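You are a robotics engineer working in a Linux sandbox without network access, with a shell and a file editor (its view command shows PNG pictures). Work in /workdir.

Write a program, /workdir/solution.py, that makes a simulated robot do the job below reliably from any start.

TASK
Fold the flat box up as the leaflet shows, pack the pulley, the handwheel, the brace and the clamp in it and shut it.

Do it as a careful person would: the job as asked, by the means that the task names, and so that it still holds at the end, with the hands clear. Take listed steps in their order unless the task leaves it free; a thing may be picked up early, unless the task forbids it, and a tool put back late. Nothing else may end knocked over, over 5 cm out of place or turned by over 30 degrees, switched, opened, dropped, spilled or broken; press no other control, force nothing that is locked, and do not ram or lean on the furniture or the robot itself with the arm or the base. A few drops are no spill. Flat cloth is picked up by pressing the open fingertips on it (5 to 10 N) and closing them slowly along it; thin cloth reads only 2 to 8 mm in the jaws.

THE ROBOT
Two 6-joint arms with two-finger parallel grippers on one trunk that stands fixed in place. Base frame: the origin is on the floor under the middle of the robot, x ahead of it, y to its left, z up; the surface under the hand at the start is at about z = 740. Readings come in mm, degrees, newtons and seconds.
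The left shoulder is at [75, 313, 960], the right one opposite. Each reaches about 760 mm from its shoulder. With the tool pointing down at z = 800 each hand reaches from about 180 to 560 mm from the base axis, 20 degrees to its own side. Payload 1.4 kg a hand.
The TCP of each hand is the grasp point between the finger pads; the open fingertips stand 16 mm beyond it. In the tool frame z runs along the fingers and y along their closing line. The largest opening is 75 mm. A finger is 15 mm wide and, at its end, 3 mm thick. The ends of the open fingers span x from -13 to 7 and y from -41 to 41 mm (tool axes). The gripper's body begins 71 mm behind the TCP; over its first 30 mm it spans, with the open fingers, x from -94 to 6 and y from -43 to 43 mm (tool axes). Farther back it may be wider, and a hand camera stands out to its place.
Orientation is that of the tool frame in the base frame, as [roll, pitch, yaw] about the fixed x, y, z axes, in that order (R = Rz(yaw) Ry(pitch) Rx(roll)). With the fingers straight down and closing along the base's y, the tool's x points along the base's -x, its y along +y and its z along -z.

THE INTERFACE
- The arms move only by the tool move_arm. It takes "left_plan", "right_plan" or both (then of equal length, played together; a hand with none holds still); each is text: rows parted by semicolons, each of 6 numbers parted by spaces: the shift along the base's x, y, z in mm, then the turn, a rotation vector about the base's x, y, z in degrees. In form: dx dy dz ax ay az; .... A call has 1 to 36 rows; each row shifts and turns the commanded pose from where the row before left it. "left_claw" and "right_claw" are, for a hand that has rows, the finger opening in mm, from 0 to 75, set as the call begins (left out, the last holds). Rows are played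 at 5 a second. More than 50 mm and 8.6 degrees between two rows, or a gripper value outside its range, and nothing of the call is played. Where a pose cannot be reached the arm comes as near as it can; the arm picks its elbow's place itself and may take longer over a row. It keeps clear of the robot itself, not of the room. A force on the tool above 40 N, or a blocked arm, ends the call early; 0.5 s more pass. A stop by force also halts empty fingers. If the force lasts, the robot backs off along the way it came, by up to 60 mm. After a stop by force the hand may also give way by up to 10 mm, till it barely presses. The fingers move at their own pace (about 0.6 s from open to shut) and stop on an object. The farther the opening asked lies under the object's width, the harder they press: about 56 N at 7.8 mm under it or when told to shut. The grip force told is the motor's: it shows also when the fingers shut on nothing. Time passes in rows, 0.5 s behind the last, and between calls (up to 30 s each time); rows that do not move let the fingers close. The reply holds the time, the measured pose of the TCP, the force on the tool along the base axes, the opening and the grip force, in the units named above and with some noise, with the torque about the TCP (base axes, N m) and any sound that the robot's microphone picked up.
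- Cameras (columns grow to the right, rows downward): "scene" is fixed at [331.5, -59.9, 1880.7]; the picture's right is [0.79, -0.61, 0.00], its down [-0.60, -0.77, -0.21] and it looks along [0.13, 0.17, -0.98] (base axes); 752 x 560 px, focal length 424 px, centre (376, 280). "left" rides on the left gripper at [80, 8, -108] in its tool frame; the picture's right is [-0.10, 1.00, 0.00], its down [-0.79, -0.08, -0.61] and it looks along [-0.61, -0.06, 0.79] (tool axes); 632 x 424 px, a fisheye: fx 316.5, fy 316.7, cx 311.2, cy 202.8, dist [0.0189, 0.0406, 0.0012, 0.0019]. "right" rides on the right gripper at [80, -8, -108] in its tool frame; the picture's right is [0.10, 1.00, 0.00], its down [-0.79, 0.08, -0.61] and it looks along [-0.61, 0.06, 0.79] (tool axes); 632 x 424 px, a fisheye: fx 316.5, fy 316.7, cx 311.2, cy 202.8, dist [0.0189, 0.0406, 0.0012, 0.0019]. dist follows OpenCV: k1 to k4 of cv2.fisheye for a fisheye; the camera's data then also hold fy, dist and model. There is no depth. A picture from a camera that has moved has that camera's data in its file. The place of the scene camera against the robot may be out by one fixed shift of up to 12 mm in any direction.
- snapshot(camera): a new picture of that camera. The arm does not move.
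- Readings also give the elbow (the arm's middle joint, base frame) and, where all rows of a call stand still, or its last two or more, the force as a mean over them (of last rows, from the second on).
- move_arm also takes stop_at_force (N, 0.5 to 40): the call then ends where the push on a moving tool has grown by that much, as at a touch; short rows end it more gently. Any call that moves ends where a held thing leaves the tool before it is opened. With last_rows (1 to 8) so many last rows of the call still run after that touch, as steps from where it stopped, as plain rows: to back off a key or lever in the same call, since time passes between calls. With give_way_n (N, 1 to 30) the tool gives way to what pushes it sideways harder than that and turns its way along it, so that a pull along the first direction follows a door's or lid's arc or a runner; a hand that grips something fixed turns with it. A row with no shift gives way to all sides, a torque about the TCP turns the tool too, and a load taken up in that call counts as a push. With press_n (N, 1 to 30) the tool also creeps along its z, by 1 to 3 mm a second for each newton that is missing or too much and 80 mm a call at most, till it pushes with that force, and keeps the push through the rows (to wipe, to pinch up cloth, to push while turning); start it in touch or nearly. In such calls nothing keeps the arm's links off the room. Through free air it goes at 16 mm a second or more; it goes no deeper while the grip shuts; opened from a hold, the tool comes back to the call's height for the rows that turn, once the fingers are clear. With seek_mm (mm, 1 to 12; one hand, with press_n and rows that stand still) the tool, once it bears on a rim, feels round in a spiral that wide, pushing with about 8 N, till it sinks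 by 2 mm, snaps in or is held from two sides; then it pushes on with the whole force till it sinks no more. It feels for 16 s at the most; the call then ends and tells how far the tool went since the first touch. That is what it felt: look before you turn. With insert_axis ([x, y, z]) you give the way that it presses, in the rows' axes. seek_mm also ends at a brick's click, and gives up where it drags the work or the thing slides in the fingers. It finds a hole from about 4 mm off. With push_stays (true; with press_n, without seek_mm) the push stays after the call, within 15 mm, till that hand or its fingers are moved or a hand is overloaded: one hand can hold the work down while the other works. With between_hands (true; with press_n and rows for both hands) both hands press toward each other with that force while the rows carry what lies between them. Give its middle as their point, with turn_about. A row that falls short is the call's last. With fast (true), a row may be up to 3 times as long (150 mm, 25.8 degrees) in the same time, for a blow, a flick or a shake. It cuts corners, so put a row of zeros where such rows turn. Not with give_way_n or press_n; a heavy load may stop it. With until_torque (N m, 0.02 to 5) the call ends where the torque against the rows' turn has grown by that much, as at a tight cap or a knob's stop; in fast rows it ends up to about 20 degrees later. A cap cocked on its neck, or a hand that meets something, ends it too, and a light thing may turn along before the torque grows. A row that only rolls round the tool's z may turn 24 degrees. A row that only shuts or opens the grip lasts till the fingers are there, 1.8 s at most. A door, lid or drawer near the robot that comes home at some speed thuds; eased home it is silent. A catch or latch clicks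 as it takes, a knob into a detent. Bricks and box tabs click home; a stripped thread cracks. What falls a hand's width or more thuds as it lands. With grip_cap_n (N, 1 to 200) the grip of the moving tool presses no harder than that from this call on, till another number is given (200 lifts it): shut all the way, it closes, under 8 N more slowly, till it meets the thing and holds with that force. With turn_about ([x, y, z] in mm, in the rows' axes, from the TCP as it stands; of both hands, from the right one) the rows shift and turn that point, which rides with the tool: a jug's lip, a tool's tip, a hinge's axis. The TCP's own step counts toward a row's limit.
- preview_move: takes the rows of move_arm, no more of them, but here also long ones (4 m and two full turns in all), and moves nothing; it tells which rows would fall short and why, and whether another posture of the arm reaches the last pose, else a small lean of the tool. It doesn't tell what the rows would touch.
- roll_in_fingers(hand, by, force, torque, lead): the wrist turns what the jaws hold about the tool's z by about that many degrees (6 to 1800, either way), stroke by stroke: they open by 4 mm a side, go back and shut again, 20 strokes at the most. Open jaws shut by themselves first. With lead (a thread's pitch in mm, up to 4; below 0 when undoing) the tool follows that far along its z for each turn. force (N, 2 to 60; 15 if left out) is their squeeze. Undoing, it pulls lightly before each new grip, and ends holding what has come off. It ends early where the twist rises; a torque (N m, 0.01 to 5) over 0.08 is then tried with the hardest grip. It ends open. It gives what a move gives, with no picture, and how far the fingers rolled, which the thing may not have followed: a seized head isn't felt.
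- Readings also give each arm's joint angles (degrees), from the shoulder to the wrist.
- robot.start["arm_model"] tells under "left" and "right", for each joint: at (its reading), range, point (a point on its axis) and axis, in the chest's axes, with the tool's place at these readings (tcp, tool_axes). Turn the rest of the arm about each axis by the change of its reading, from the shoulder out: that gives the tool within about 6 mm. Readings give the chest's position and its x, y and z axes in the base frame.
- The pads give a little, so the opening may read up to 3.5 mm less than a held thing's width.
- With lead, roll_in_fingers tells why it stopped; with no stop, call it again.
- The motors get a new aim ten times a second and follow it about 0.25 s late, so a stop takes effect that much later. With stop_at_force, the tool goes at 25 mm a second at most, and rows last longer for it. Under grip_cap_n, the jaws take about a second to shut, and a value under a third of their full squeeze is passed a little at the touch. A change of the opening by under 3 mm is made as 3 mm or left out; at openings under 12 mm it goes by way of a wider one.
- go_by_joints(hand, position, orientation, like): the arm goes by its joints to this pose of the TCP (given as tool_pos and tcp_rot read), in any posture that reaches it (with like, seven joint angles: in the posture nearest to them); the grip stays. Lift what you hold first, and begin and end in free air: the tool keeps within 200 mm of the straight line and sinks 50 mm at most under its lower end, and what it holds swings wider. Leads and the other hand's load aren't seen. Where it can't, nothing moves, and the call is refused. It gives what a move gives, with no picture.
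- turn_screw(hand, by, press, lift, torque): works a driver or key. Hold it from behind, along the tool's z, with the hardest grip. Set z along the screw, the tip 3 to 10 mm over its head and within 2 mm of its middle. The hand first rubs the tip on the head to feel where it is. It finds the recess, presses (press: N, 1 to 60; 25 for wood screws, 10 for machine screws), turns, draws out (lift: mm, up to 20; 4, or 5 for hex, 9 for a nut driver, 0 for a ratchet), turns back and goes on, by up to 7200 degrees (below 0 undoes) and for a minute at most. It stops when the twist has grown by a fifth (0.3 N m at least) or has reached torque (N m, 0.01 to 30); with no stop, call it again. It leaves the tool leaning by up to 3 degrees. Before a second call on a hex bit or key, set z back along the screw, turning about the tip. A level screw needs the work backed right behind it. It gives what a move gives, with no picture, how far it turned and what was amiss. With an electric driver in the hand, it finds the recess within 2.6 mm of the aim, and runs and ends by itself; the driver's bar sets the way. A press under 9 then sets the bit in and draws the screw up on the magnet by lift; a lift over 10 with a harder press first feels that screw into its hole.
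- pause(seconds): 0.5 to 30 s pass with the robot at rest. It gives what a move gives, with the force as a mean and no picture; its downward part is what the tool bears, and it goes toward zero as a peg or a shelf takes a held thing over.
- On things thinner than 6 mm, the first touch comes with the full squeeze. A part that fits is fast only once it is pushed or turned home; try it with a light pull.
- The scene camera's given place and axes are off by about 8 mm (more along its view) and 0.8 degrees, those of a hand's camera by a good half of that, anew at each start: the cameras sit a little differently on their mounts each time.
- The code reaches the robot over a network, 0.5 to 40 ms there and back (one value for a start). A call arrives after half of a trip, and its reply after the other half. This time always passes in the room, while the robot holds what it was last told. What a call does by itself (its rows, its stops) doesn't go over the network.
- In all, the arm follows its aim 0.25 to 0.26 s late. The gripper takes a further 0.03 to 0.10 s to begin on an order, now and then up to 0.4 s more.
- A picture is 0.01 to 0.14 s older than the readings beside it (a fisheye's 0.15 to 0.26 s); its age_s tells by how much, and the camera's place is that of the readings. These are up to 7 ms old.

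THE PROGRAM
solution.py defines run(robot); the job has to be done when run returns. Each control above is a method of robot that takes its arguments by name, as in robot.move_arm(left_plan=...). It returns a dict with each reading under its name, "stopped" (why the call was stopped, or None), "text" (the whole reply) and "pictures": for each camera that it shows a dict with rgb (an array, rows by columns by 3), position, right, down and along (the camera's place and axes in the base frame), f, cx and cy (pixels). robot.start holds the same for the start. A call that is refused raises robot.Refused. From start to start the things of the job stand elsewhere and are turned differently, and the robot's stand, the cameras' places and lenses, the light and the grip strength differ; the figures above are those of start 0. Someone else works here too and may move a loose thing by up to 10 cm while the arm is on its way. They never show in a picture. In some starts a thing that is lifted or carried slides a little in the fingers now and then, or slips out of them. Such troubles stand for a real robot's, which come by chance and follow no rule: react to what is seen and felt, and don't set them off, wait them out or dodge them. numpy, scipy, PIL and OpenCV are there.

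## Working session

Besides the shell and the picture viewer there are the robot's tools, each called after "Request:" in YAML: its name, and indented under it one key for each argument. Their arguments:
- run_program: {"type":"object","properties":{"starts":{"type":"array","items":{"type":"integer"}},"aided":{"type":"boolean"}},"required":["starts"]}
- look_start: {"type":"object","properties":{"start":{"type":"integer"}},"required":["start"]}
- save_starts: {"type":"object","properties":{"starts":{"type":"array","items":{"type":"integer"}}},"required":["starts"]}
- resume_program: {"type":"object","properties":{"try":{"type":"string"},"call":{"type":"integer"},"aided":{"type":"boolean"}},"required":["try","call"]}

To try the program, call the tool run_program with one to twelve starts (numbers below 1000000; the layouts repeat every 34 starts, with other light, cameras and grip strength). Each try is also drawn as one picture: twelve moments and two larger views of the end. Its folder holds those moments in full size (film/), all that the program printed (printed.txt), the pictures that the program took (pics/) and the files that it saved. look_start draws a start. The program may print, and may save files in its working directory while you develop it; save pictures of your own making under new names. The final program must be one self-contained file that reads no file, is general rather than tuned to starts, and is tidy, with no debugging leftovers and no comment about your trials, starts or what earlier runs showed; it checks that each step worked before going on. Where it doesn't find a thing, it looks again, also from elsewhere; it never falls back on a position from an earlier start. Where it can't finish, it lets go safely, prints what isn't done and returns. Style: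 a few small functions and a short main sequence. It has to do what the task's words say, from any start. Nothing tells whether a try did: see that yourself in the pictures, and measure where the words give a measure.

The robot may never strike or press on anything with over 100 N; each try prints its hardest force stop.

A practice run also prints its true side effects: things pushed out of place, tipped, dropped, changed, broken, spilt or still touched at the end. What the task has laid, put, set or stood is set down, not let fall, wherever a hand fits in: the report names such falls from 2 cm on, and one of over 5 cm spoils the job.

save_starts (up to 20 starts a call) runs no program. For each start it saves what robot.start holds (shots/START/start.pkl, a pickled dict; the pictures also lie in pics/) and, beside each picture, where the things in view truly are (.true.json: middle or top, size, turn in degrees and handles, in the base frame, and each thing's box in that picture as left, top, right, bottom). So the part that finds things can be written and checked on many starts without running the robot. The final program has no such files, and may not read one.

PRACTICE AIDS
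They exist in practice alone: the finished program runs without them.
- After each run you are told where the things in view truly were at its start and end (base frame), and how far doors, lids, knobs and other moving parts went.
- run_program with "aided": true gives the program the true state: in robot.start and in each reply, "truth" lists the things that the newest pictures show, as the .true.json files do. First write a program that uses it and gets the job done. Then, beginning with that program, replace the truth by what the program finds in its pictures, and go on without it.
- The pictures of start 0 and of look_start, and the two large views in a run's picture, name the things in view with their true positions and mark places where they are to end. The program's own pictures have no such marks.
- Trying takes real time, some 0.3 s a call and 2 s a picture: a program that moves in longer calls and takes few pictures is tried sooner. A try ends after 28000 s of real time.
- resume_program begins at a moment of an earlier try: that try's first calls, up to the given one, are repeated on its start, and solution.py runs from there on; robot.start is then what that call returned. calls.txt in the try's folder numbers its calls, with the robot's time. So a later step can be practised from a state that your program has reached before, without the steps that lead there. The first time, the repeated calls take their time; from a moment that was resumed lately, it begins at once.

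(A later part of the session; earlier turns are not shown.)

```bash
cd /workdir; cat src/c_vision.py src/d_hands.py
```

```text
# ---------------------------------------------------------------- pictures

MOUNT = {hand: (np.array([79.8, 7.8 * m, -107.7]),
                Rotation.from_matrix([[-0.0974 * m, 0.9952, 0], [-0.787, -0.077 * m, -0.6121],
                                      [-0.6092, -0.0596 * m, 0.7908]]).as_matrix()) for hand, m in SIDE.items()}
FINGERTIP = np.array([5.8, 1.7, 16.0])  # the corner of a fingertip that tops it in the hand camera's picture


class Picture:
    """A picture with its lens, and what in it is card (+1), bare table (-1) or neither (0)."""

    def __init__(self, name, data, white=None):
        self.name, self.data = name, data
        self.place = np.array(data['position'], float)
        self.axes = Rotation.from_matrix([data['right'], data['down'], data['along']]).as_matrix()
        rgb = data['rgb'].astype(np.float32)
        self.blue = cv2.GaussianBlur(rgb[..., 2], (0, 0), 0.6)
        log = np.log(cv2.GaussianBlur(rgb, (0, 0), 0.9) + 4)
        self.light = np.exp(log.mean(2))
        colour = np.dstack([log[..., 0] - log[..., 2], log[..., 1] - (log[..., 0] + log[..., 2]) / 2])
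        if white is None:
            bright = (self.light > np.percentile(self.light, 70)) & (np.abs(colour[..., 0] - 0.09) < 0.22)
            white = np.median(colour[bright], 0)
        self.white, self.colour = white, colour - white
        warm, green = self.colour[..., 0], self.colour[..., 1]
        card = (warm > 0.21) & (warm < 0.75) & (np.abs(green - 0.05) < 0.09) & (self.light > 22)
        self.kind = card.astype(np.float32) - ((warm <= 0.21) & (self.light > 62))
        if name != 'scene':
            self.kind[320:] = 0
            R = self.axes.T @ MOUNT[name][1]
            self.joints = ik(name, self.place - R @ MOUNT[name][0], R)[0]

    def pixels(self, v):
        """Pixels of points given in the camera's frame."""
        d = self.data
        if 'dist' not in d:
            return v[..., :2] / v[..., 2:] * d['f'] + [d['cx'] - 0.5, d['cy'] - 0.5]
        r = np.hypot(v[..., 0], v[..., 1]) + 1e-9
        a = np.minimum(np.arctan2(r, v[..., 2]), 1.55)
        a = a * (1 + sum(k * a ** (2 * i + 2) for i, k in enumerate(d['dist'])))
        return v[..., :2] * (a / r)[..., None] * [d['f'], d['fy']] + [d['cx'] - 0.5, d['cy'] - 0.5]

    def read(self, image, uv):
        return map_coordinates(image, [uv[..., 1], uv[..., 0]], order=1)

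    def drawn(self, outlines):
        """Mask of the panels, given the pixels of their rims."""
        mask = np.zeros(self.kind.shape, np.uint8)
        for uv in outlines:
            for name in PANELS:
                cv2.fillPoly(mask, [np.round(uv[OWNER == name] * 8).astype(np.int32)], 1, shift=3)
        return mask

    def card_edges(self, uv, outward, reach):
        """How far out from each point the nearest edge from card to table lies, and where one was found."""
        steps = np.arange(-reach.max() - 5, reach.max() + 5.5).round()
        kind = self.read(self.kind, uv[:, None] + outward[:, None] * steps[:, None])
        edge = (kind[:, :-7] > 0.5) & (kind[:, 2:-5] > 0.5) & (kind[:, 5:-2] < -0.5) & (kind[:, 7:] < -0.5)
        middle = steps[:-7] + 3.5
        cost = np.where(edge & (np.abs(middle) <= reach[:, None]), np.abs(middle), np.inf)
        found, rough = np.isfinite(cost.min(1)), middle[cost.argmin(1)]
        fine = rough[:, None] + np.arange(-4, 4.1, 0.5)
        blue = self.read(self.blue, uv[:, None] + outward[:, None] * fine[..., None])
        rise = blue[:, 2:] - blue[:, :-2]
        rows, k = np.arange(len(uv)), rise[:, 1:-1].argmax(1) + 1
        a, b, c = rise[rows, k - 1], rise[rows, k], rise[rows, k + 1]
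        shift = fine[rows, k + 1] + 0.25 * np.clip((a - c) / np.minimum(a - 2 * b + c, -1e-6), -2, 2)
        return shift, found & (b > 3)

    def fingertip(self, near):
        """The top of the dark finger that ends near a pixel, or None where its background is dark too."""
        u, v = np.round(near).astype(int) - [30, 28]
        patch = cv2.resize(self.data['rgb'][v:v + 68, u:u + 60].max(2).astype(np.float32), None, fx=4, fy=4)
        patch = cv2.GaussianBlur(patch, (0, 0), 2)
        level = (np.median(patch[:60]) + np.percentile(patch[-40:], 15)) / 2
        for _ in range(2):
            count, labels, stats, _ = cv2.connectedComponentsWithStats((patch < level).astype(np.uint8))
            if count < 2:
                return None
            finger = labels == 1 + stats[1:, 4].argmax()
            top, widths = finger.any(1).argmax(), finger.sum(1)
            if not (14 < top < 210 and widths[top + 16] < 46 and 52 < widths[top + 60] < 92):
                return None
            middle = np.nonzero(finger[top:top + 8])[1].mean()
            level = (patch[top - 12, int(middle)] + patch[top + 20, int(middle)]) / 2
        return np.array([u + (middle + 0.5) / 4 - 0.5, v + top / 4 - 0.5])


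# ---------------------------------------------------------------- what is known of box, cameras and arms

PLACE, ANGLES, SCENE = np.arange(3), np.arange(3, 3 + len(FOLDS)), np.arange(17, 23)
ARM = {'left': np.arange(23, 49), 'right': np.arange(49, 75)}  # joint offsets, foot and lengths, camera mount, play
PLAY = np.array([0.12, 0.1, 0.15, 0.3, 0.3, 0.4])
AGREES = 0.55  # the share of the box's outline that a picture has to bear out


class Belief:
    """One Kalman filter over the box's place and folds and the errors of cameras and arms."""

    def __init__(self):
        arm = np.r_[0.6, 0.8, 1, 2.5, 2, 2.5, 4, 3, 3, 0.25, 0.25, 1.5, 2, 1.5, 4, 4, 6, 0.4, 0.4, 0.4, PLAY]
        self.x = np.zeros(75)
        self.P = np.diag(np.r_[15, 15, 3, [0.3] * len(FOLDS), 10, 10, 12, 0.8, 0.8, 0.8, arm, arm] ** 2)
        self.joints, self.white, self.made = {}, {}, (None, None)

    @property
    def box(self):
        if not np.array_equal(self.made[0], self.x[:17]):
            self.made = self.x[:17].copy(), Box(self.x[:17])
        return self.made[1]

    def loosen(self, which, spread):
        self.P[which, which] += np.square(spread)

    def expect(self, folds, spread):
        """Take it that these folds now stand at about these angles."""
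        for name, angle in folds.items():
            i = ANGLES[FOLDS.index(name)]
            self.P[i], self.P[:, i] = 0, 0
            self.x[i], self.P[i, i] = angle, spread ** 2

    def true_pose(self, hand, q, x=None):
        e = (self.x if x is None else x)[ARM[hand]]
        return fk(hand, q + e[:6] + e[20:], e[6:14])

    def camera(self, pic, x=None):
        """Place and axes of the camera that took a picture."""
        x = self.x if x is None else x
        if pic.name == 'scene':
            return pic.place + x[SCENE[:3]], turned(x[SCENE[3:]]) @ pic.axes
        p, R = self.true_pose(pic.name, pic.joints, x)
        e, (place, axes) = x[ARM[pic.name][14:20]], MOUNT[pic.name]
        return p + R @ (place + e[:3]), turned(e[3:]) @ axes @ R.T

    def project(self, pic, points):
        place, axes = self.camera(pic)
        return pic.pixels((points - place) @ axes.T)

    def picture(self, name, data):
        pic = Picture(name, data, self.white.get(name))
        self.white[name] = pic.white
        if name != 'scene':
            keep = np.exp(-np.abs(pic.joints - self.joints.get(name, pic.joints)).max() / 25) * 0.95
            play, self.joints[name] = ARM[name][20:], pic.joints
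            self.x[play] *= keep
            self.P[play] *= keep
            self.P[:, play] *= keep
            self.loosen(play, PLAY * np.sqrt(1 - keep ** 2))
        return pic

    def outline(self, pic, x):
        """The box's outline in a picture: pixels, outward normals, and how each point moves with the state."""
        box, (place, axes) = Box(x[:17]), self.camera(pic, x)
        points, ways, normals = box.rims()

        def seen(p):
            return pic.pixels((p - place) @ axes.T)
        faces = seen(points + 1.5 * normals), seen(points - 1.5 * normals)
        mask = pic.drawn(faces).astype(np.float32)
        along = seen(points + 0.5 * ways) - seen(points - 0.5 * ways)
        across = along[:, ::-1] * [1, -1] / (np.linalg.norm(along, axis=1)[:, None] + 1e-9)
        index, outward = np.tile(np.arange(len(points)), 2), np.r_[across, -across]
        upper = (((faces[0] - faces[1])[index] * outward).sum(1) > 0)[:, None]
        uv = np.where(upper, faces[0][index], faces[1][index])
        free = sum(pic.read(mask, uv + k * outward) for k in (2, 4, 7)) < 0.3
        size = (632, 318) if pic.name != 'scene' else pic.kind.shape[::-1]
        free &= (uv > 6).all(1) & (uv < np.subtract(size, 6)).all(1)
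        index, outward, uv = index[free], outward[free], uv[free]
        points = points[index] + np.where(upper[free], 1.5, -1.5) * normals[index]
        slope = np.stack([((seen(points + 0.1 * e) - uv) * outward).sum(1) * 10 for e in np.eye(3)], 1)
        H = np.zeros((len(uv), len(x)))
        H[:, :2] = slope[:, :2]
        H[:, 2] = np.radians((np.cross(Z, points - box.centre) * slope).sum(1))
        for i, name in zip(ANGLES, FOLDS):
            point, axis = box.hinges[name]
            H[:, i] = np.radians((np.cross(axis, points - point) * slope).sum(1)) * MOVES_WITH[name][index]
        for i in SCENE if pic.name == 'scene' else ARM[pic.name]:
            place2, axes2 = self.camera(pic, x + 0.01 * np.eye(len(x))[i])
            H[:, i] = (((points - place2) @ axes2.T @ axes + place - points) * slope).sum(1) * 100
        return uv, outward, H

    def fit(self, pic):
        """Take in a picture's outline of the box if it agrees; gives the share of the outline that does."""
        x, known = self.x, np.linalg.inv(self.P)
        for shrink in (1, 1, 0.6, 0.35, 0.2, 0.1, 0.05, 0, 0):
            uv, outward, H = self.outline(pic, x)
            if len(uv) < 12:
                return 0.0
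            reach = np.clip(3 * shrink * np.sqrt(np.einsum('ij,jk,ik->i', H, self.P, H, optimize=True)), 3.5, 70)
            shift, found = pic.card_edges(uv, outward, reach)
            if found.sum() < 12:
                return 0.0
            A, r, scale = H[found], shift[found], np.maximum(reach[found] / 6, 0.6)
            step = np.zeros(len(x))
            for k in range(4):
                weight = 1 / (1 + ((r - A @ step) / (scale * (3 if k == 0 else 1))) ** 2) / (2.5 * scale) ** 2
                information = known + (A.T * weight) @ A
                step = np.linalg.solve(information, A.T @ (weight * r) - known @ (x - self.x))
            x = x + step
        inside, outside = (pic.read(pic.kind, uv + k * outward) for k in (-3, 4))
        good = (np.abs(r - A @ step) < 1.5).sum()
        share = good / max(((inside != 0) & (outside != 0)).sum(), good, 22)
        if share > AGREES:
            self.x, self.P = x, np.linalg.inv(information)
        return share

    def fit_fingertips(self, pic, width):
        """Take in where a hand's camera sees its own fingertips; gives how many it saw."""
        mount, count = ARM[pic.name][14:20], 0
        for finger in (1, -1):
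            def seen(e):
                tip = (FINGERTIP + width / 2 * Y) * [1, finger, 1]
                return pic.pixels(turned(e[3:]) @ MOUNT[pic.name][1] @ (tip - MOUNT[pic.name][0] - e[:3]))
            e = self.x[mount]
            found = pic.fingertip(seen(e))
            if found is not None:
                H = np.zeros((2, len(self.x)))
                H[:, mount] = np.array([seen(e + 0.01 * k) - seen(e) for k in np.eye(6)]).T * 100
                S, miss = H @ self.P @ H.T + np.eye(2), found - seen(e)
                if miss @ np.linalg.solve(S, miss) < 20:
                    gain = self.P @ H.T @ np.linalg.inv(S)
                    self.x, self.P, count = self.x + gain @ miss, self.P - gain @ H @ self.P, count + 1
        return count

    def from_above(self, pic, image, height=3.0):
        """A picture's layer laid out on the table: 4 mm cells, rows along x from 0, columns along y from -800."""
        xs, ys = np.meshgrid(np.arange(0, 1000, 4.0), np.arange(-800, 600, 4.0), indexing='ij')
        uv = self.project(pic, np.dstack([xs, ys, np.full_like(xs, TABLE + height)])).astype(np.float32)
        return cv2.remap(image, uv[..., 0], uv[..., 1], cv2.INTER_LINEAR)

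    def search(self, pics, turns):
        """Set the box's place to where, among these turns, its shape covers the most card in the pictures."""
        kind = np.clip(sum(self.from_above(pic, pic.kind) for pic in pics), -1, 1)
        kind, best = np.pad(kind, 90), (-np.inf,)
        for yaw in turns:
            box = Box(np.r_[self.x[:2], yaw, self.x[ANGLES]])
            points, eye = box.rims()[0], self.camera(pics[0])[0]
            points = eye + (points - eye) * (eye[2] - TABLE - 3) / (eye[2] - points[:, 2:])
            shape = np.zeros((181, 181), np.uint8)
            for name in PANELS:
                cv2.fillPoly(shape, [np.round((points - box.centre)[OWNER == name][:, 1::-1] / 4 + 90).astype(np.int32)], 1)
            pattern = 2 * shape.astype(np.float32) - cv2.dilate(shape, np.ones((9, 9), np.uint8))
            _, score, _, (j, i) = cv2.minMaxLoc(cv2.matchTemplate(kind, pattern, cv2.TM_CCORR))
            best = max(best, (score / shape.sum(), 4 * i, 4 * j - 800, yaw))
        self.P[PLACE], self.P[:, PLACE] = 0, 0
        self.x[PLACE] = best[1:]
        self.loosen(PLACE, [20, 20, 3])
        return best[0]

    def search_fold(self, pic, name, angles):
        """Set a fold to the angle, of these, at which the box's shape agrees best with a picture."""
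        def score(angle):
            x = self.x[:17].copy()
            x[ANGLES[FOLDS.index(name)]] = angle
            points, _, normals = Box(x).rims()
            mask = pic.drawn([self.project(pic, points + k * normals) for k in (1.5, -1.5)])
            return pic.kind[mask > 0].sum() - 0.5 * abs(angle - self.box.fold[name])
        self.expect({name: max(angles, key=score)}, 6)



# ---------------------------------------------------------------- moving and looking

class Touch(NamedTuple):
    """A fingertip's place, the tool's axes and its push, in the box frame."""
    point: tuple
    R: np.ndarray
    force: tuple = (0, 0, 0)
    finger: float = 0.0  # where that tip is on the closing line
    spill: float = 0.0  # how far from it, along that line, the push acts

    def by(self, shift):
        return self._replace(point=np.add(self.point, shift))

    def pushing(self, *force):
        return self._replace(force=force)


class Plane:
    """Touches in an upright plane through a point of the box frame; the fingers close along its way."""

    def __init__(self, origin, way, flip, lean):
        self.origin, self.way = np.array([*origin, 0.0]), np.array([*way, 0.0])
        self.R = rot(self.way, lean) @ upright(np.degrees(np.arctan2(way[1], way[0])) - 90 * flip)
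        self.flip = flip

    def __call__(self, x, z, pitch, finger=0.0, force=(0, 0), spill=0.0):
        """x, finger and the force's first part count along the way; at a positive pitch the tips point that way."""
        return Touch(self.origin + x * self.way + (z - 0.5) * Z, rot(np.cross(self.way, Z), pitch) @ self.R,
                     force[0] * self.way + force[1] * Z, self.flip * finger, self.flip * spill)

    def tip(self, job, hand, finger):
        place = job.tip(hand, self.flip * finger) - self.origin
        return place @ self.way, place[2]


GIVE = 0.11  # mm per N that the fingers yield unseen by the motors
SLACK = np.array([0.25, 0.3, 0.35, 0.35, 0.35, 0.4])  # how far friction keeps each joint behind its aim


class Job:
    """The robot, the pose last asked of each hand, and what is believed of the box."""

    def __init__(self, robot):
        self.robot, self.now, self.belief = robot, dict(robot.start), Belief()
        self.aim = {hand: self.reading(hand) for hand in SIDE}
        self.parts, self.edge, self.room, self.clicks = {}, None, None, 0

    @property
    def box(self):
        return self.belief.box

    def reading(self, hand):
        return (np.array(self.now[hand + '_tool_pos'], float),
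                Rotation.from_euler('xyz', self.now[hand + '_tcp_rot'], degrees=True).as_matrix())

    def width(self, hand):
        return self.now[hand + '_gripper_width']

    def grip(self, hand):
        return self.now[hand + '_grip_force']

    def push(self, hand):
        return -self.box.R.T @ self.now[hand + '_contact_force']

    def tip(self, hand, finger=0.0):
        """Where a fingertip is, in the box frame."""
        p, R = self.belief.true_pose(hand, ik(hand, *self.reading(hand))[0])
        return self.box.R.T @ (p + R @ [0, finger, 16] - self.box.centre)

    def command(self, hand, touch):
        """The pose to ask for so that the soft arm ends at a touch."""
        box, finger = self.box, np.array([0, touch.finger, 16])
        force, R = box.R @ touch.force, box.R @ touch.R
        p = box(*touch.point) + GIVE * force - R @ finger
        ask = p, R
        for _ in range(2):
            got = self.belief.true_pose(hand, ik(hand, *ask)[0])
            ask = ask[0] + p - got[0], R @ got[1].T @ ask[1]
        if not force.any():
            return ask
        q = ik(hand, *ask)[0]
        bent = fk(hand, q + np.degrees(jacobian(hand, q, finger + touch.spill * Y).T @ force / JOINT_STIFFNESS))
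        return bent[0] + ask[0] - fk(hand, q)[0], bent[1]

    def margin(self, hand, touches):
        return min(ik(hand, *self.command(hand, touch))[1] for touch in touches)

    def choose(self, hand, options, touches, enough=6):
        """The first of the options whose touches are well within reach, or else the nearest to that."""
        best = (-np.inf, None)
        for option in options:
            best = max(best, (self.margin(hand, touches(*option)), option), key=lambda pair: pair[0])
            if best[0] >= enough:
                break
        trace_choice(self, hand, best)  # dev
        return best[1]

    def play(self, ways, step, turn, hold, **settings):
        """Takes the hands through poses; tells whether they got to the end."""
        rows = {hand: [] for hand in ways}
        for k in range(max(map(len, ways.values()))):
            legs = {}
            for hand, way in ways.items():
                (p0, R0), (p, R) = self.aim[hand], way[min(k, len(way) - 1)]
                legs[hand], self.aim[hand] = np.r_[p - p0, rotvec(R @ R0.T)], (p, R)
            n = 1 + int(max(max(np.linalg.norm(d[:3]) / step, np.linalg.norm(d[3:]) / turn) for d in legs.values()))
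            for hand, leg in legs.items():
                rows[hand] += [' '.join(f'{v:.3f}' for v in leg / n)] * n
        for i in range(0, len(rows[hand]) + hold, 36):
            plans = {h + '_plan': '; '.join((rows[h] + ['0 0 0 0 0 0'] * hold)[i:i + 36]) for h in ways}
            self.now.update(self.robot.move_arm(**plans, **settings))
            self.clicks += self.now['text'].count('click')
            trace_move(self, ways)  # dev
            if self.now['stopped'] or 'out of reach' in self.now['text']:
                self.aim.update({h: self.reading(h) for h in (SIDE if self.now['stopped'] else ways)})
                return False
        return True

    def move(self, hand, touches, claw=None, cap=200, step=10, turn=8, hold=0, other=None):
        """Takes a hand through touches, and with it the other hand through its own."""
        ways = {hand: [self.command(hand, touch) for touch in touches]}
        if other:
            ways[OTHER[hand]] = [self.command(OTHER[hand], touch) for touch in other]
        grip = {} if claw is None else {hand + '_claw': float(np.clip(claw, 0, 75)), 'grip_cap_n': cap}
        done = self.play(ways, step, turn, hold, **grip)
        need(not self.now['stopped'], f'the {hand} hand has met something')
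        return done

    def feel(self, hand, touch):
        """Sets the fingertips down lightly; tells how much higher than a touch they find what is there."""
        for z in (5, 2, -1, -4):
            self.move(hand, [touch.by((z + 3) * Z), touch.by(z * Z).pushing(0, 0, -6)], step=8)
            if self.push(hand)[2] < -8:
                break
        return (self.tip(hand, touch.finger) - 0.06 * self.push(hand) - touch.point)[2]

    def wait(self, seconds):
        self.now.update(self.robot.pause(seconds=seconds))

    def fly(self, hand, pose, claw=None, height=120):
        """Takes a hand up, by its joints across, and down to a pose in free air."""
        def rise(p, R):
            lift = max(TABLE + height - p[2], 0)
            return [np.clip(ik(hand, p + k * lift * Z, R)[0], LOW + 3, HIGH - 3) for k in ((0.5, 1) if lift else (0,))]
        grip = {} if claw is None else {hand + '_claw': claw, 'grip_cap_n': 200}
        for _ in range(2):
            up, down = rise(*self.aim[hand]), rise(*pose)[::-1]
            across = np.linspace(up[-1], down[0], int(np.abs(down[0] - up[-1]).max() / 7) + 2)[1:-1]
            if self.play({hand: [fk(hand, q) for q in (*up, *across, *down)] + [pose]}, 48, 8.4, 1, **grip):
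                q = ik(hand, *self.reading(hand))[0]
                self.aim[hand] = fk(hand, q + np.clip(ik(hand, *pose)[0] - q, -SLACK, SLACK))
                return
            need(not self.now['stopped'], f'the {hand} hand has met something')
            if np.linalg.norm(self.aim[hand][0] - pose[0]) < 20:
                return
        raise Failed(f'the {hand} hand does not get through')

    def hover(self, hand, touch, claw=None, height=120):
        self.fly(hand, self.command(hand, touch), claw, height)

    def home(self, hand, height=120):
        place = np.array([250, 500.0 * SIDE[hand], 940])
        if np.linalg.norm(self.aim[hand][0] - place) > 30:
            self.fly(hand, (place, upright(30 * SIDE[hand])), height=height)

    def picture(self, camera):
        return self.belief.picture(camera, self.robot.snapshot(camera=camera)['pictures'][camera])

    def look(self, hand, folds=None):
        """Brings the belief up to date from a hand's picture; folds: the angles that some folds may have come to."""
        pic, belief = self.picture(hand), self.belief
        for spread in (0.5, 6, None):
            if spread:
                belief.loosen(PLACE, [spread, spread, spread / 4])
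            else:
                belief.search([pic], self.box.yaw + np.arange(-30, 31, 2))
            for _ in range(2 if folds else 1):
                for name, angles in (folds or {}).items():
                    belief.search_fold(pic, name, angles)
                share = belief.fit(pic)
            if share > AGREES:
                break
        trace_look(self, '%s %.2f/%s' % (hand, share, spread))  # dev
        need(share > AGREES, 'the box is not as expected')
        return pic

    def approach(self, hand, touch, claw, height=120):
        """Brings a hand to a touch in free air and makes sure from there where the box is."""
        for _ in range(3):
            self.hover(hand, touch, claw, height)
            before = self.box(*touch.point)
            self.look(hand)
            if np.linalg.norm(self.box(*touch.point) - before) < 12:
                return

    def outward(self, hand, spot):
        """The direction from an arm's foot to a spot, in the box frame."""
        way = self.box.R.T @ (self.box(*spot, 0) - [60, 300 * SIDE[hand], TABLE])
        return way / np.linalg.norm(way)

    def view(self, hand, target, ways, height=130, lean=0):
        """A touch from which the hand's camera looks at a spot of the box frame, along one of these directions."""
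        outward = self.outward(hand, target)

        def poses(tilt, way):
            point = [*target, height] - 90 * rot(Z, way) @ X - 2 * tilt * outward
            return [Touch(point, rot(np.cross(outward, Z), tilt) @ rot(outward, lean) @ upright(way))]
        return poses(*self.choose(hand, product((0, 10, -10, 20, 35, 50), ways), poses, 9))[0]
```

```bash
cd /workdir; cat src/e_table.py src/f_survey.py src/g_crease.py
```

```text
# ---------------------------------------------------------------- what lies on the table

PARTS = {'pulley': (1.27, 0.0), 'handwheel': (-0.86, 0.41), 'brace': (-0.58, -0.46), 'clamp': (1.23, 0.40)}
PART_TOP, TRAY_SIZE = 22.0, 170.0


def cells(points):
    """Columns and rows of base-frame points in a view from above."""
    return np.round((np.asarray(points)[..., 1::-1] + [800, 0]) / 4).astype(np.int32)


def coloured_like(pic, part):
    """Which pixels of a picture have a part's colour, strong or pale."""
    colour = np.array(PARTS[part]) * [1, 2]
    seen = pic.colour * [1, 2]
    strength = seen @ colour / (colour @ colour)
    off = np.linalg.norm(seen - strength[..., None] * colour, axis=2)
    return ((strength > 0.5) & (off < 0.1 + 0.25 * strength) & (pic.light > 18)).astype(np.float32)


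def spots_of(belief, pic, part):
    """Middles of the patches in a picture that have a part's colour and size."""
    mask = (belief.from_above(pic, coloured_like(pic, part), PART_TOP - 4) > 0.4).astype(np.uint8)
    mask = cv2.morphologyEx(mask, cv2.MORPH_CLOSE, np.ones((4, 4), np.uint8), anchor=(1, 1))
    _, _, stats, middles = cv2.connectedComponentsWithStats(mask)
    return [np.array([4 * v, 4 * u - 800]) for (u, v), (_, _, w, h, area) in zip(middles, stats)
            if area > 15 and 6 < max(w, h) < 21]


def parts_in(belief, pic):
    """The places of the four parts if a picture shows them together, else None."""
    groups = np.array(list(product(*(spots_of(belief, pic, part) for part in PARTS))))
    if len(groups):
        spread = np.linalg.norm(groups - groups.mean(1, keepdims=True), axis=2).max(1)
        if spread.min() < 130:
            return dict(zip(PARTS, groups[spread.argmin()]))
    return None


def front_edge(belief, pic):
    """The x at which the bright table top begins."""
    light = belief.from_above(pic, np.where(pic.kind > 0, 0, pic.light), 0)[:, 75:275]
    with np.errstate(all='ignore'):
        rise = np.where((light[6:] > 62) & (light[:-6] > 5), np.log(light[6:] / light[:-6]), np.nan)[:85]
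    steep = np.array([(row > 0.2).sum() / max(np.isfinite(row).sum(), 40) for row in rise])
    return 4.0 * np.nonzero(steep > 0.8 * min(steep.max(), 0.7))[0].max() + 4


def clutter_in(belief, pics, parts):
    """Cells of the table that coloured things or the parts' tray take up."""
    clutter = 0
    for pic in pics:
        warm, green = pic.colour[..., 0], pic.colour[..., 1]
        odd = ((warm > 0.85) | (warm < -0.4) | (np.abs(green) > 0.25)) & (pic.light > 20)
        clutter = clutter + (belief.from_above(pic, odd.astype(np.float32), 10) > 0.6)
    clutter = cv2.morphologyEx((clutter > 0).astype(np.uint8), cv2.MORPH_OPEN, np.ones((3, 3), np.uint8))
    middle, _, turn = cv2.minAreaRect(cells(list(parts.values())))
    corners = cv2.boxPoints((middle, (TRAY_SIZE / 4, TRAY_SIZE / 4), turn))
    return cv2.fillPoly(clutter, [corners.round().astype(np.int32)], 1)


# ---------------------------------------------------------------- finding things and sliding the blank

MIDDLE = np.array([0, 70.0, 0])  # of the flat blank


def find_box(job):
    """Finds the box anew with the scene camera, and failing that with the right hand's."""
    for place in (None, (300, -150), (300, -350), (300, 50)):
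        if place:
            job.fly('right', (np.array([*place, 950.0]), upright(0)), 75)
        pic = job.picture('right' if place else 'scene')
        job.belief.search([pic], range(0, 360, 3))
        if job.belief.fit(pic) > AGREES:
            return pic
    raise Failed('the box is not to be seen')


def calibrate(job, hand, target):
    """Shows a hand's camera the box from several sides, which tells the errors of arm and camera."""
    pics = []
    for turn, lean in ((0, 0), (-65, -18), (65, 18)):
        outward = job.outward(hand, target)
        way = np.degrees(np.arctan2(outward[1], outward[0]))
        job.hover(hand, job.view(hand, target, (way + turn, way + turn / 2), 150, lean), 75)
        pics.append(job.picture(hand))
        job.belief.fit_fingertips(pics[-1], job.width(hand))
        need(job.belief.fit(pics[-1]) > AGREES, 'the box is not as expected')
        trace_look(job, hand)  # dev
    return pics


def find_parts(job):
    """Finds the four parts with the scene camera, and where they are hidden from it with the left hand's."""
    for place in (None, (300, 250), (300, 50), (420, 150)):
        if place:
            job.fly('left', (np.array([*place, 950.0]), upright(0)), 75)
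        parts = parts_in(job.belief, job.picture('left' if place else 'scene'))
        if parts:
            return parts
    raise Failed('the parts are not to be seen')


def survey(job):
    job.home('right')
    job.home('left')
    pics = [find_box(job)]
    job.edge = front_edge(job.belief, pics[0])
    pics += calibrate(job, 'right', MIDDLE[:2])
    job.home('right')
    job.parts = find_parts(job)
    clutter = clutter_in(job.belief, pics, job.parts)
    job.room = 4 * (cv2.distanceTransform(1 - clutter, cv2.DIST_L2, 5) - cv2.distanceTransform(clutter, cv2.DIST_L2, 5))
    trace(job, 'edge', job.edge, 'parts', np.mean(list(job.parts.values()), 0))  # dev
    cv2.imwrite('map.png', np.maximum(job.belief.from_above(pics[0], pics[0].data['rgb'])[..., ::-1], 255 * clutter[..., None] * np.uint8([1, 0, 0]))[::-1, ::-1])  # dev


def footprint(job, extra=()):
    """Points of the box that lie low, and extra ones, in the box frame."""
    points = (job.box.rims()[0][::3] - job.box.centre) @ job.box.R
    return np.array([*points[points[:, 2] < 25, :2], *extra])


def crowding(job, poses, points):
    """For poses (x, y, yaw) of the box, how far these points of it come into what else lies on the table."""
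    spots = (poses[..., :1] + 1j * poses[..., 1:2]) + np.exp(1j * np.radians(poses[..., 2:])) * (points @ [1, 1j])
    room = map_coordinates(job.room, [spots.real / 4, (spots.imag + 800) / 4], order=1, mode='nearest')
    return (np.maximum(12 - room, 0) ** 2).sum(-1)


def free_place(job, x, y, least_x, extra=()):
    """The free pose, lid to the right, that is nearest to a wanted place."""
    x = max(x, least_x)
    poses = np.array(list(product(np.arange(max(x - 80, least_x), x + 41, 5), y + np.arange(-240, 121, 8), [180])))
    cost = 5 * crowding(job, poses, footprint(job, extra)) + (poses[:, 0] - x) ** 2 + (poses[:, 1] - y) ** 2 / 4
    return poses[cost.argmin()]


def spun(pose, pivot, angle):
    """A pose of the box after a turn about a point of it."""
    return pose + [*((rot(Z, pose[2]) - rot(Z, pose[2] + angle)) @ pivot)[:2], angle]


def plan_turn(job, goal, turn):
    """The shift to make before a turn of the blank, and the pair of corners to turn it by."""
    here, points = job.belief.x[PLACE], footprint(job)

    def cost(option):
        shift, corners = option
        start, pivot = here + [*shift, 0], np.array([*np.mean(corners, 0), 0])
        poses = np.array([*np.linspace(here, start, 5)[1:], *(spun(start, pivot, k * turn) for k in (0.25, 0.5, 0.75, 1))])
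        rest = np.array([*(goal - poses[-1])[:2], 0])
        if abs(wrap(goal[2] - poses[-1, 2])) < 10:
            poses = np.r_[poses, np.linspace(poses[-1], poses[-1] + rest, 5)]
        spot = start[:2] + (rot(Z, start[2]) @ pivot)[:2]
        middle = poses[:, 0] - MIDDLE[1] * np.sin(np.radians(poses[:, 2]))
        unfit = np.maximum([job.edge + 40 - spot[0], 270 - spot[0], job.edge + 55 - middle[3:].min(),
                            np.hypot(spot[0] - 60, spot[1] + 300) - 500], 0).sum()
        return crowding(job, poses, points).mean() + 200 * unfit + np.abs(shift).sum() + 150 * any(shift) + np.abs(rest).sum() / 2
    pairs = [((138 * end, 86 * half), (88 * end, 132 * half)) for end, half in product((1, -1), (1, -1))
             if job.box.fold['near side' if end > 0 else 'far side'] < 4]
    need(pairs, 'no flat corner to turn the blank by')
    return min(product(product(range(-180, 121, 30), range(-200, 201, 40)), pairs), key=cost)


def press_and_carry(job, holds, shift, turn, force):
    """Presses the card down with both fingertips, at the best of some holds, and shifts or turns it with them."""
    def way(spot, along, flip, lean):
        touch = Plane(spot, along, flip, lean)(0, 3, 0)
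        return [Touch(touch.point + k * shift, rot(Z, k * turn) @ touch.R) for k in np.linspace(0, 1, 5)]
    options = [(*hold, flip, lean) for lean, hold, flip in product((0, 15, -15, 28, -28), holds, (1, -1))]
    way = way(*job.choose('right', options, lambda *option: [touch.by(30 * Z) for touch in way(*option)[::2]], 12))
    job.approach('right', way[0].by(35 * Z), 66)
    level = job.feel('right', way[0])
    way = [touch.by(level * Z) for touch in way]
    job.move('right', [way[0].pushing(0, 0, -force)], step=8)
    pull = 0.8 * force * shift / max(np.linalg.norm(shift), 1)
    job.move('right', [touch.pushing(*(pull - force * Z)) for touch in way], step=14, turn=5)
    job.move('right', [way[-1].pushing(0, 0, -force), way[-1], way[-1].by(60 * Z)], step=15)
    job.belief.x[PLACE] = spun(job.belief.x[PLACE], way[0].point, turn) + job.box.R @ shift
    job.belief.loosen(PLACE, [8, 8, 4])
    job.hover('right', job.view('right', (0, 40), range(0, 360, 45)))
    job.look('right')


def drag(job, shift):
    shift = job.box.R.T @ [*shift, 0]
    across = np.cross(Z, shift) / np.linalg.norm(shift)
    press_and_carry(job, [((0, 35), (rot(Z, angle) @ across)[:2]) for angle in (0, 30, -30, 60, -60)], shift, 0, 9)


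def slide(job, goal):
    """Slides the blank on the table to a pose: turned by two corners of its panels, shifted by its middle."""
    for _ in range(12):
        miss = goal - job.belief.x[PLACE]
        turn = np.clip(1.1 * wrap(miss[2]), -65, 65)
        trace(job, 'slide', job.belief.x[PLACE], goal)  # dev
        if abs(turn) > 6:
            shift, (first, second) = plan_turn(job, goal, turn)
            if any(shift):
                drag(job, shift)
            along = np.subtract(second, first)
            press_and_carry(job, [(np.mean((first, second), 0), along / np.linalg.norm(along))], np.zeros(3), turn, 15)
        elif abs(miss[0]) > 12 or abs(miss[1]) > 20:
            drag(job, miss[:2])
        else:
            return
    raise Failed('the blank does not slide into place')


# ---------------------------------------------------------------- folding up the flat panels

# name: where the right hand takes the hinge, the panel's length, where the left may hold the blank,
# how often the edge is prised up, how far the panel is bent, and the least angle that it has to keep
CREASES = {
    'far side': ((-96.5, 45), 48.2, (40, -60), 2, 138, 76),
    'near side': ((96.5, 45), 48.2, (-35, -60), 2, 138, 76),
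    'far wing': ((-93.5, 205), 38.3, (30, 70), 3, 155, 87),
    'near wing': ((93.5, 205), 38.3, (0, 70), 3, 155, 87),
    'flap': ((0, 290), 39.2, (0, 40), 2, 98, 44),
}


def pin(job, x, y, force, width=75):
    """Presses the card down with both left fingertips, as near to a spot as they reach; gives the touch."""
    def pressed(nearer, heading):
        R = rot(Z, heading) @ rot(X, 43) @ upright(90)
        return [Touch((x, y - nearer, 3.5), R, (0, -force / 7, -force)), Touch((x, y - nearer, 45) - 20 * R[:, 2], R)]
    touch, above = pressed(*job.choose('left', product(range(0, 121, 20), (0, 12, 24)), pressed))
    job.approach('left', above, width)
    job.move('left', [touch.pushing(0, 0, 0), touch])
    need(job.push('left')[2] < -0.4 * force, 'the hand does not hold the card down')
    return touch


def unpin(job, touch):
    job.move('left', [touch.pushing(0, 0, 0), Touch(touch.point - 40 * touch.R[:, 2] + 50 * Z, touch.R)], step=15)
    job.home('left')


def bite(job, at, length, steepest):
    """Prises the edge of a flat panel up with one finger while the other holds the card down; tells whether it did."""
    def pinned(pitch, width):
        return at(inner, level, pitch, -width / 2, (-7, -18))

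    def let_go():
        job.move('right', [at(inner, 3, 0, -33, (0, -6)), at(inner, 3, 0, -37.5), at(inner + 2, 22, -4, -37.5)], 75, step=8)
    gap, pitch, level = 3.5, -4, 3
    for _ in range(4):
        outer, inner = length + gap, length + gap - 75
        job.move('right', [at(outer, 15, pitch, 37.5), at(outer, 4, pitch, 37.5), at(outer, 0, pitch, 37.5, (0, -2))]
                 + [at(inner, 3, pitch, -37.5, (0, -force), 15.5) for force in (9, 16)], step=6)
        before = at.tip(job, 'right', 37.5)[0]
        job.move('right', [at(inner, 3, pitch, -width / 2, (-1, -16), width / 2 - 26) for width in np.linspace(75, 68, 9)],
                 55, cap=10)
        if job.grip('right') > 4:
            break
        stuck = before - at.tip(job, 'right', job.width('right') / 2)[0] < 8
        pitch, gap = (pitch + 1.2, gap - 1) if stuck else (pitch - 1, gap + 2)
        let_go()
    else:
        return False
    inner, held = at.tip(job, 'right', -job.width('right') / 2)[0] + 1, 0
    for goal, squeeze in ((4, 7), (10, 10), (14, 6), (20, 9))[:4 if steepest > 14 else 3]:
        width = job.width('right')
        job.move('right', [pinned(pitch + (goal - pitch) * k, width - k) for k in (0.25, 0.5, 0.75, 1)], width - squeeze, cap=15)
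        pitch, level = goal, level - np.clip((21 + job.push('right')[2]) / 5, -2, 2)
        held += job.grip('right') > 3
    let_go()
    return held >= 2


def on_panel(at, length, angle, outward, push):
    """The touch of the outer finger on the back of a panel that stands at this angle."""
    c, s = np.cos(np.radians(angle)), np.sin(np.radians(angle))
    pitch = np.interp(angle, [45, 90, 120], [-outward, -min(outward, 5), 0])
    force = push * np.interp(angle, [120, 170], [-1, -0.2]), push * np.interp(angle, [105, 170], [0, -1])
    if angle < 90:
        deep = min(np.interp(angle, [45, 90], [11, 0.31 * length]), length * s - 1)
        return at(length * c + 1.5 + deep * np.tan(np.radians(pitch)), 1.5 + length * s - deep, pitch, 30, force)
    return at(0.69 * length * c + 1.5 * s, 1.5 + 0.69 * length * s - 1.5 * c, pitch, 30, force)


def felt_angle(job, at, length):
    """The angle of the panel that the outer finger pushes."""
    x, z = at.tip(job, 'right', job.width('right') / 2)
    if x > 0:
        return np.degrees(np.arccos(min((x - 1.5) / length, 1)))
    return np.degrees(np.arctan2(z - 1.5, x) - 3 / np.hypot(x, z))


def push_over(job, at, length, outward, angle, top):
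    """Pushes a panel whose edge is off the table up and over to the top angle; gives the angle that it will keep."""
    push = 8
    beside = on_panel(at, length, angle, outward, 0)
    job.move('right', [at(length + 10, 20, -outward, 30), beside.by(7 * at.way), beside], 60, step=8)
    job.move('right', [on_panel(at, length, angle, outward, push)], step=5)
    for _ in range(12):
        goal = min(angle + 28, top)
        angles = np.linspace(angle, goal, 4)[1:]
        job.move('right', [on_panel(at, length, a, outward, push) for a in angles], step=4, turn=4, hold=1)
        angle = felt_angle(job, at, length)
        trace(job, 'push', round(goal), round(push, 1), 'felt', round(angle), 'g', job.grip('right'), job.robot.changes(), job.robot.place())  # dev
        if angle > top - 4 or job.grip('right') < 0.5:
            break
        push = np.clip(push + np.clip((goal - angle) / 9, -1.2, 2), 4.5, 14)
    held = job.grip('right') > 0.5
    if held:
        job.wait(10)
    back = [on_panel(at, length, a, outward, 0) for a in np.linspace(angle, 0.5 * angle, 5)]
    job.move('right', back + [back[-1].by(60 * Z)], step=12)
    return 0.64 * (angle - 10) if held else 12


def measure_fold(job, name, hinge, way):
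    """Looks at a panel from inside the box, which shows steep angles, and if it is low from above its hinge."""
    along = np.degrees(np.arctan2(way[1], way[0])) + np.array([90, -90])
    job.belief.loosen(PLACE, [3, 3, 2])
    for inside, claw in ((115, 0), (10, 75)):
        job.hover('right', job.view('right', hinge - inside * way, along), claw)
        job.look('right', {name: range(0, 125, 5)})
        if job.box.fold[name] > 65:
            return


def crease(job, name):
    """Folds a flat panel so far over that it springs back to the angle wanted."""
    hinge, length, spot, bites, top, least = CREASES[name]
    way = np.array(PANELS[name][2])

    def reach(outward, steepest, lean, flip):
        at = Plane(hinge, way, flip, lean)
        return [at(length - 71, 3, steepest, -30, (-7, -18)), at(length, 25, -outward, 30, (-8, 0)), at(-25, 15, 0, 30)]
    leans = (0, 10, -10, 20, -20) if way[1] else -way[0] * np.array([18, 10, 0, -10])
    outward, steepest, lean, flip = job.choose('right', product((12, 8, 4, 0), (20, 14), leans, (1, -1)), reach, 4)
    at = Plane(hinge, way, flip, lean)
    for _ in range(4):
        angle = job.box.fold[name]
        if angle >= least:
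            return
        job.home('right')
        held = pin(job, *spot, 22)
        job.approach('right', at(length + 10, 25 + angle / 2, -8, 37.5), 75)
        at.origin[2] += job.feel('right', at(length + 10, 1.2, -8, 37.5))
        trace(job, 'level', at.origin[2].round(1))  # dev
        job.move('right', [at(length + 10, 15, -8, 37.5)])
        if angle > 28 or sum(bite(job, at, length, steepest) for _ in range(bites)) >= 2:
            job.belief.expect({name: push_over(job, at, length, outward, max(angle, 12), top)}, 8)
        unpin(job, held)
        measure_fold(job, name, hinge, way)
        trace(job, name, round(job.box.fold[name]), 'truly', job.robot.folds().get(name))  # dev
    need(job.box.fold[name] >= least - 6, f'the {name} does not stay up')
```

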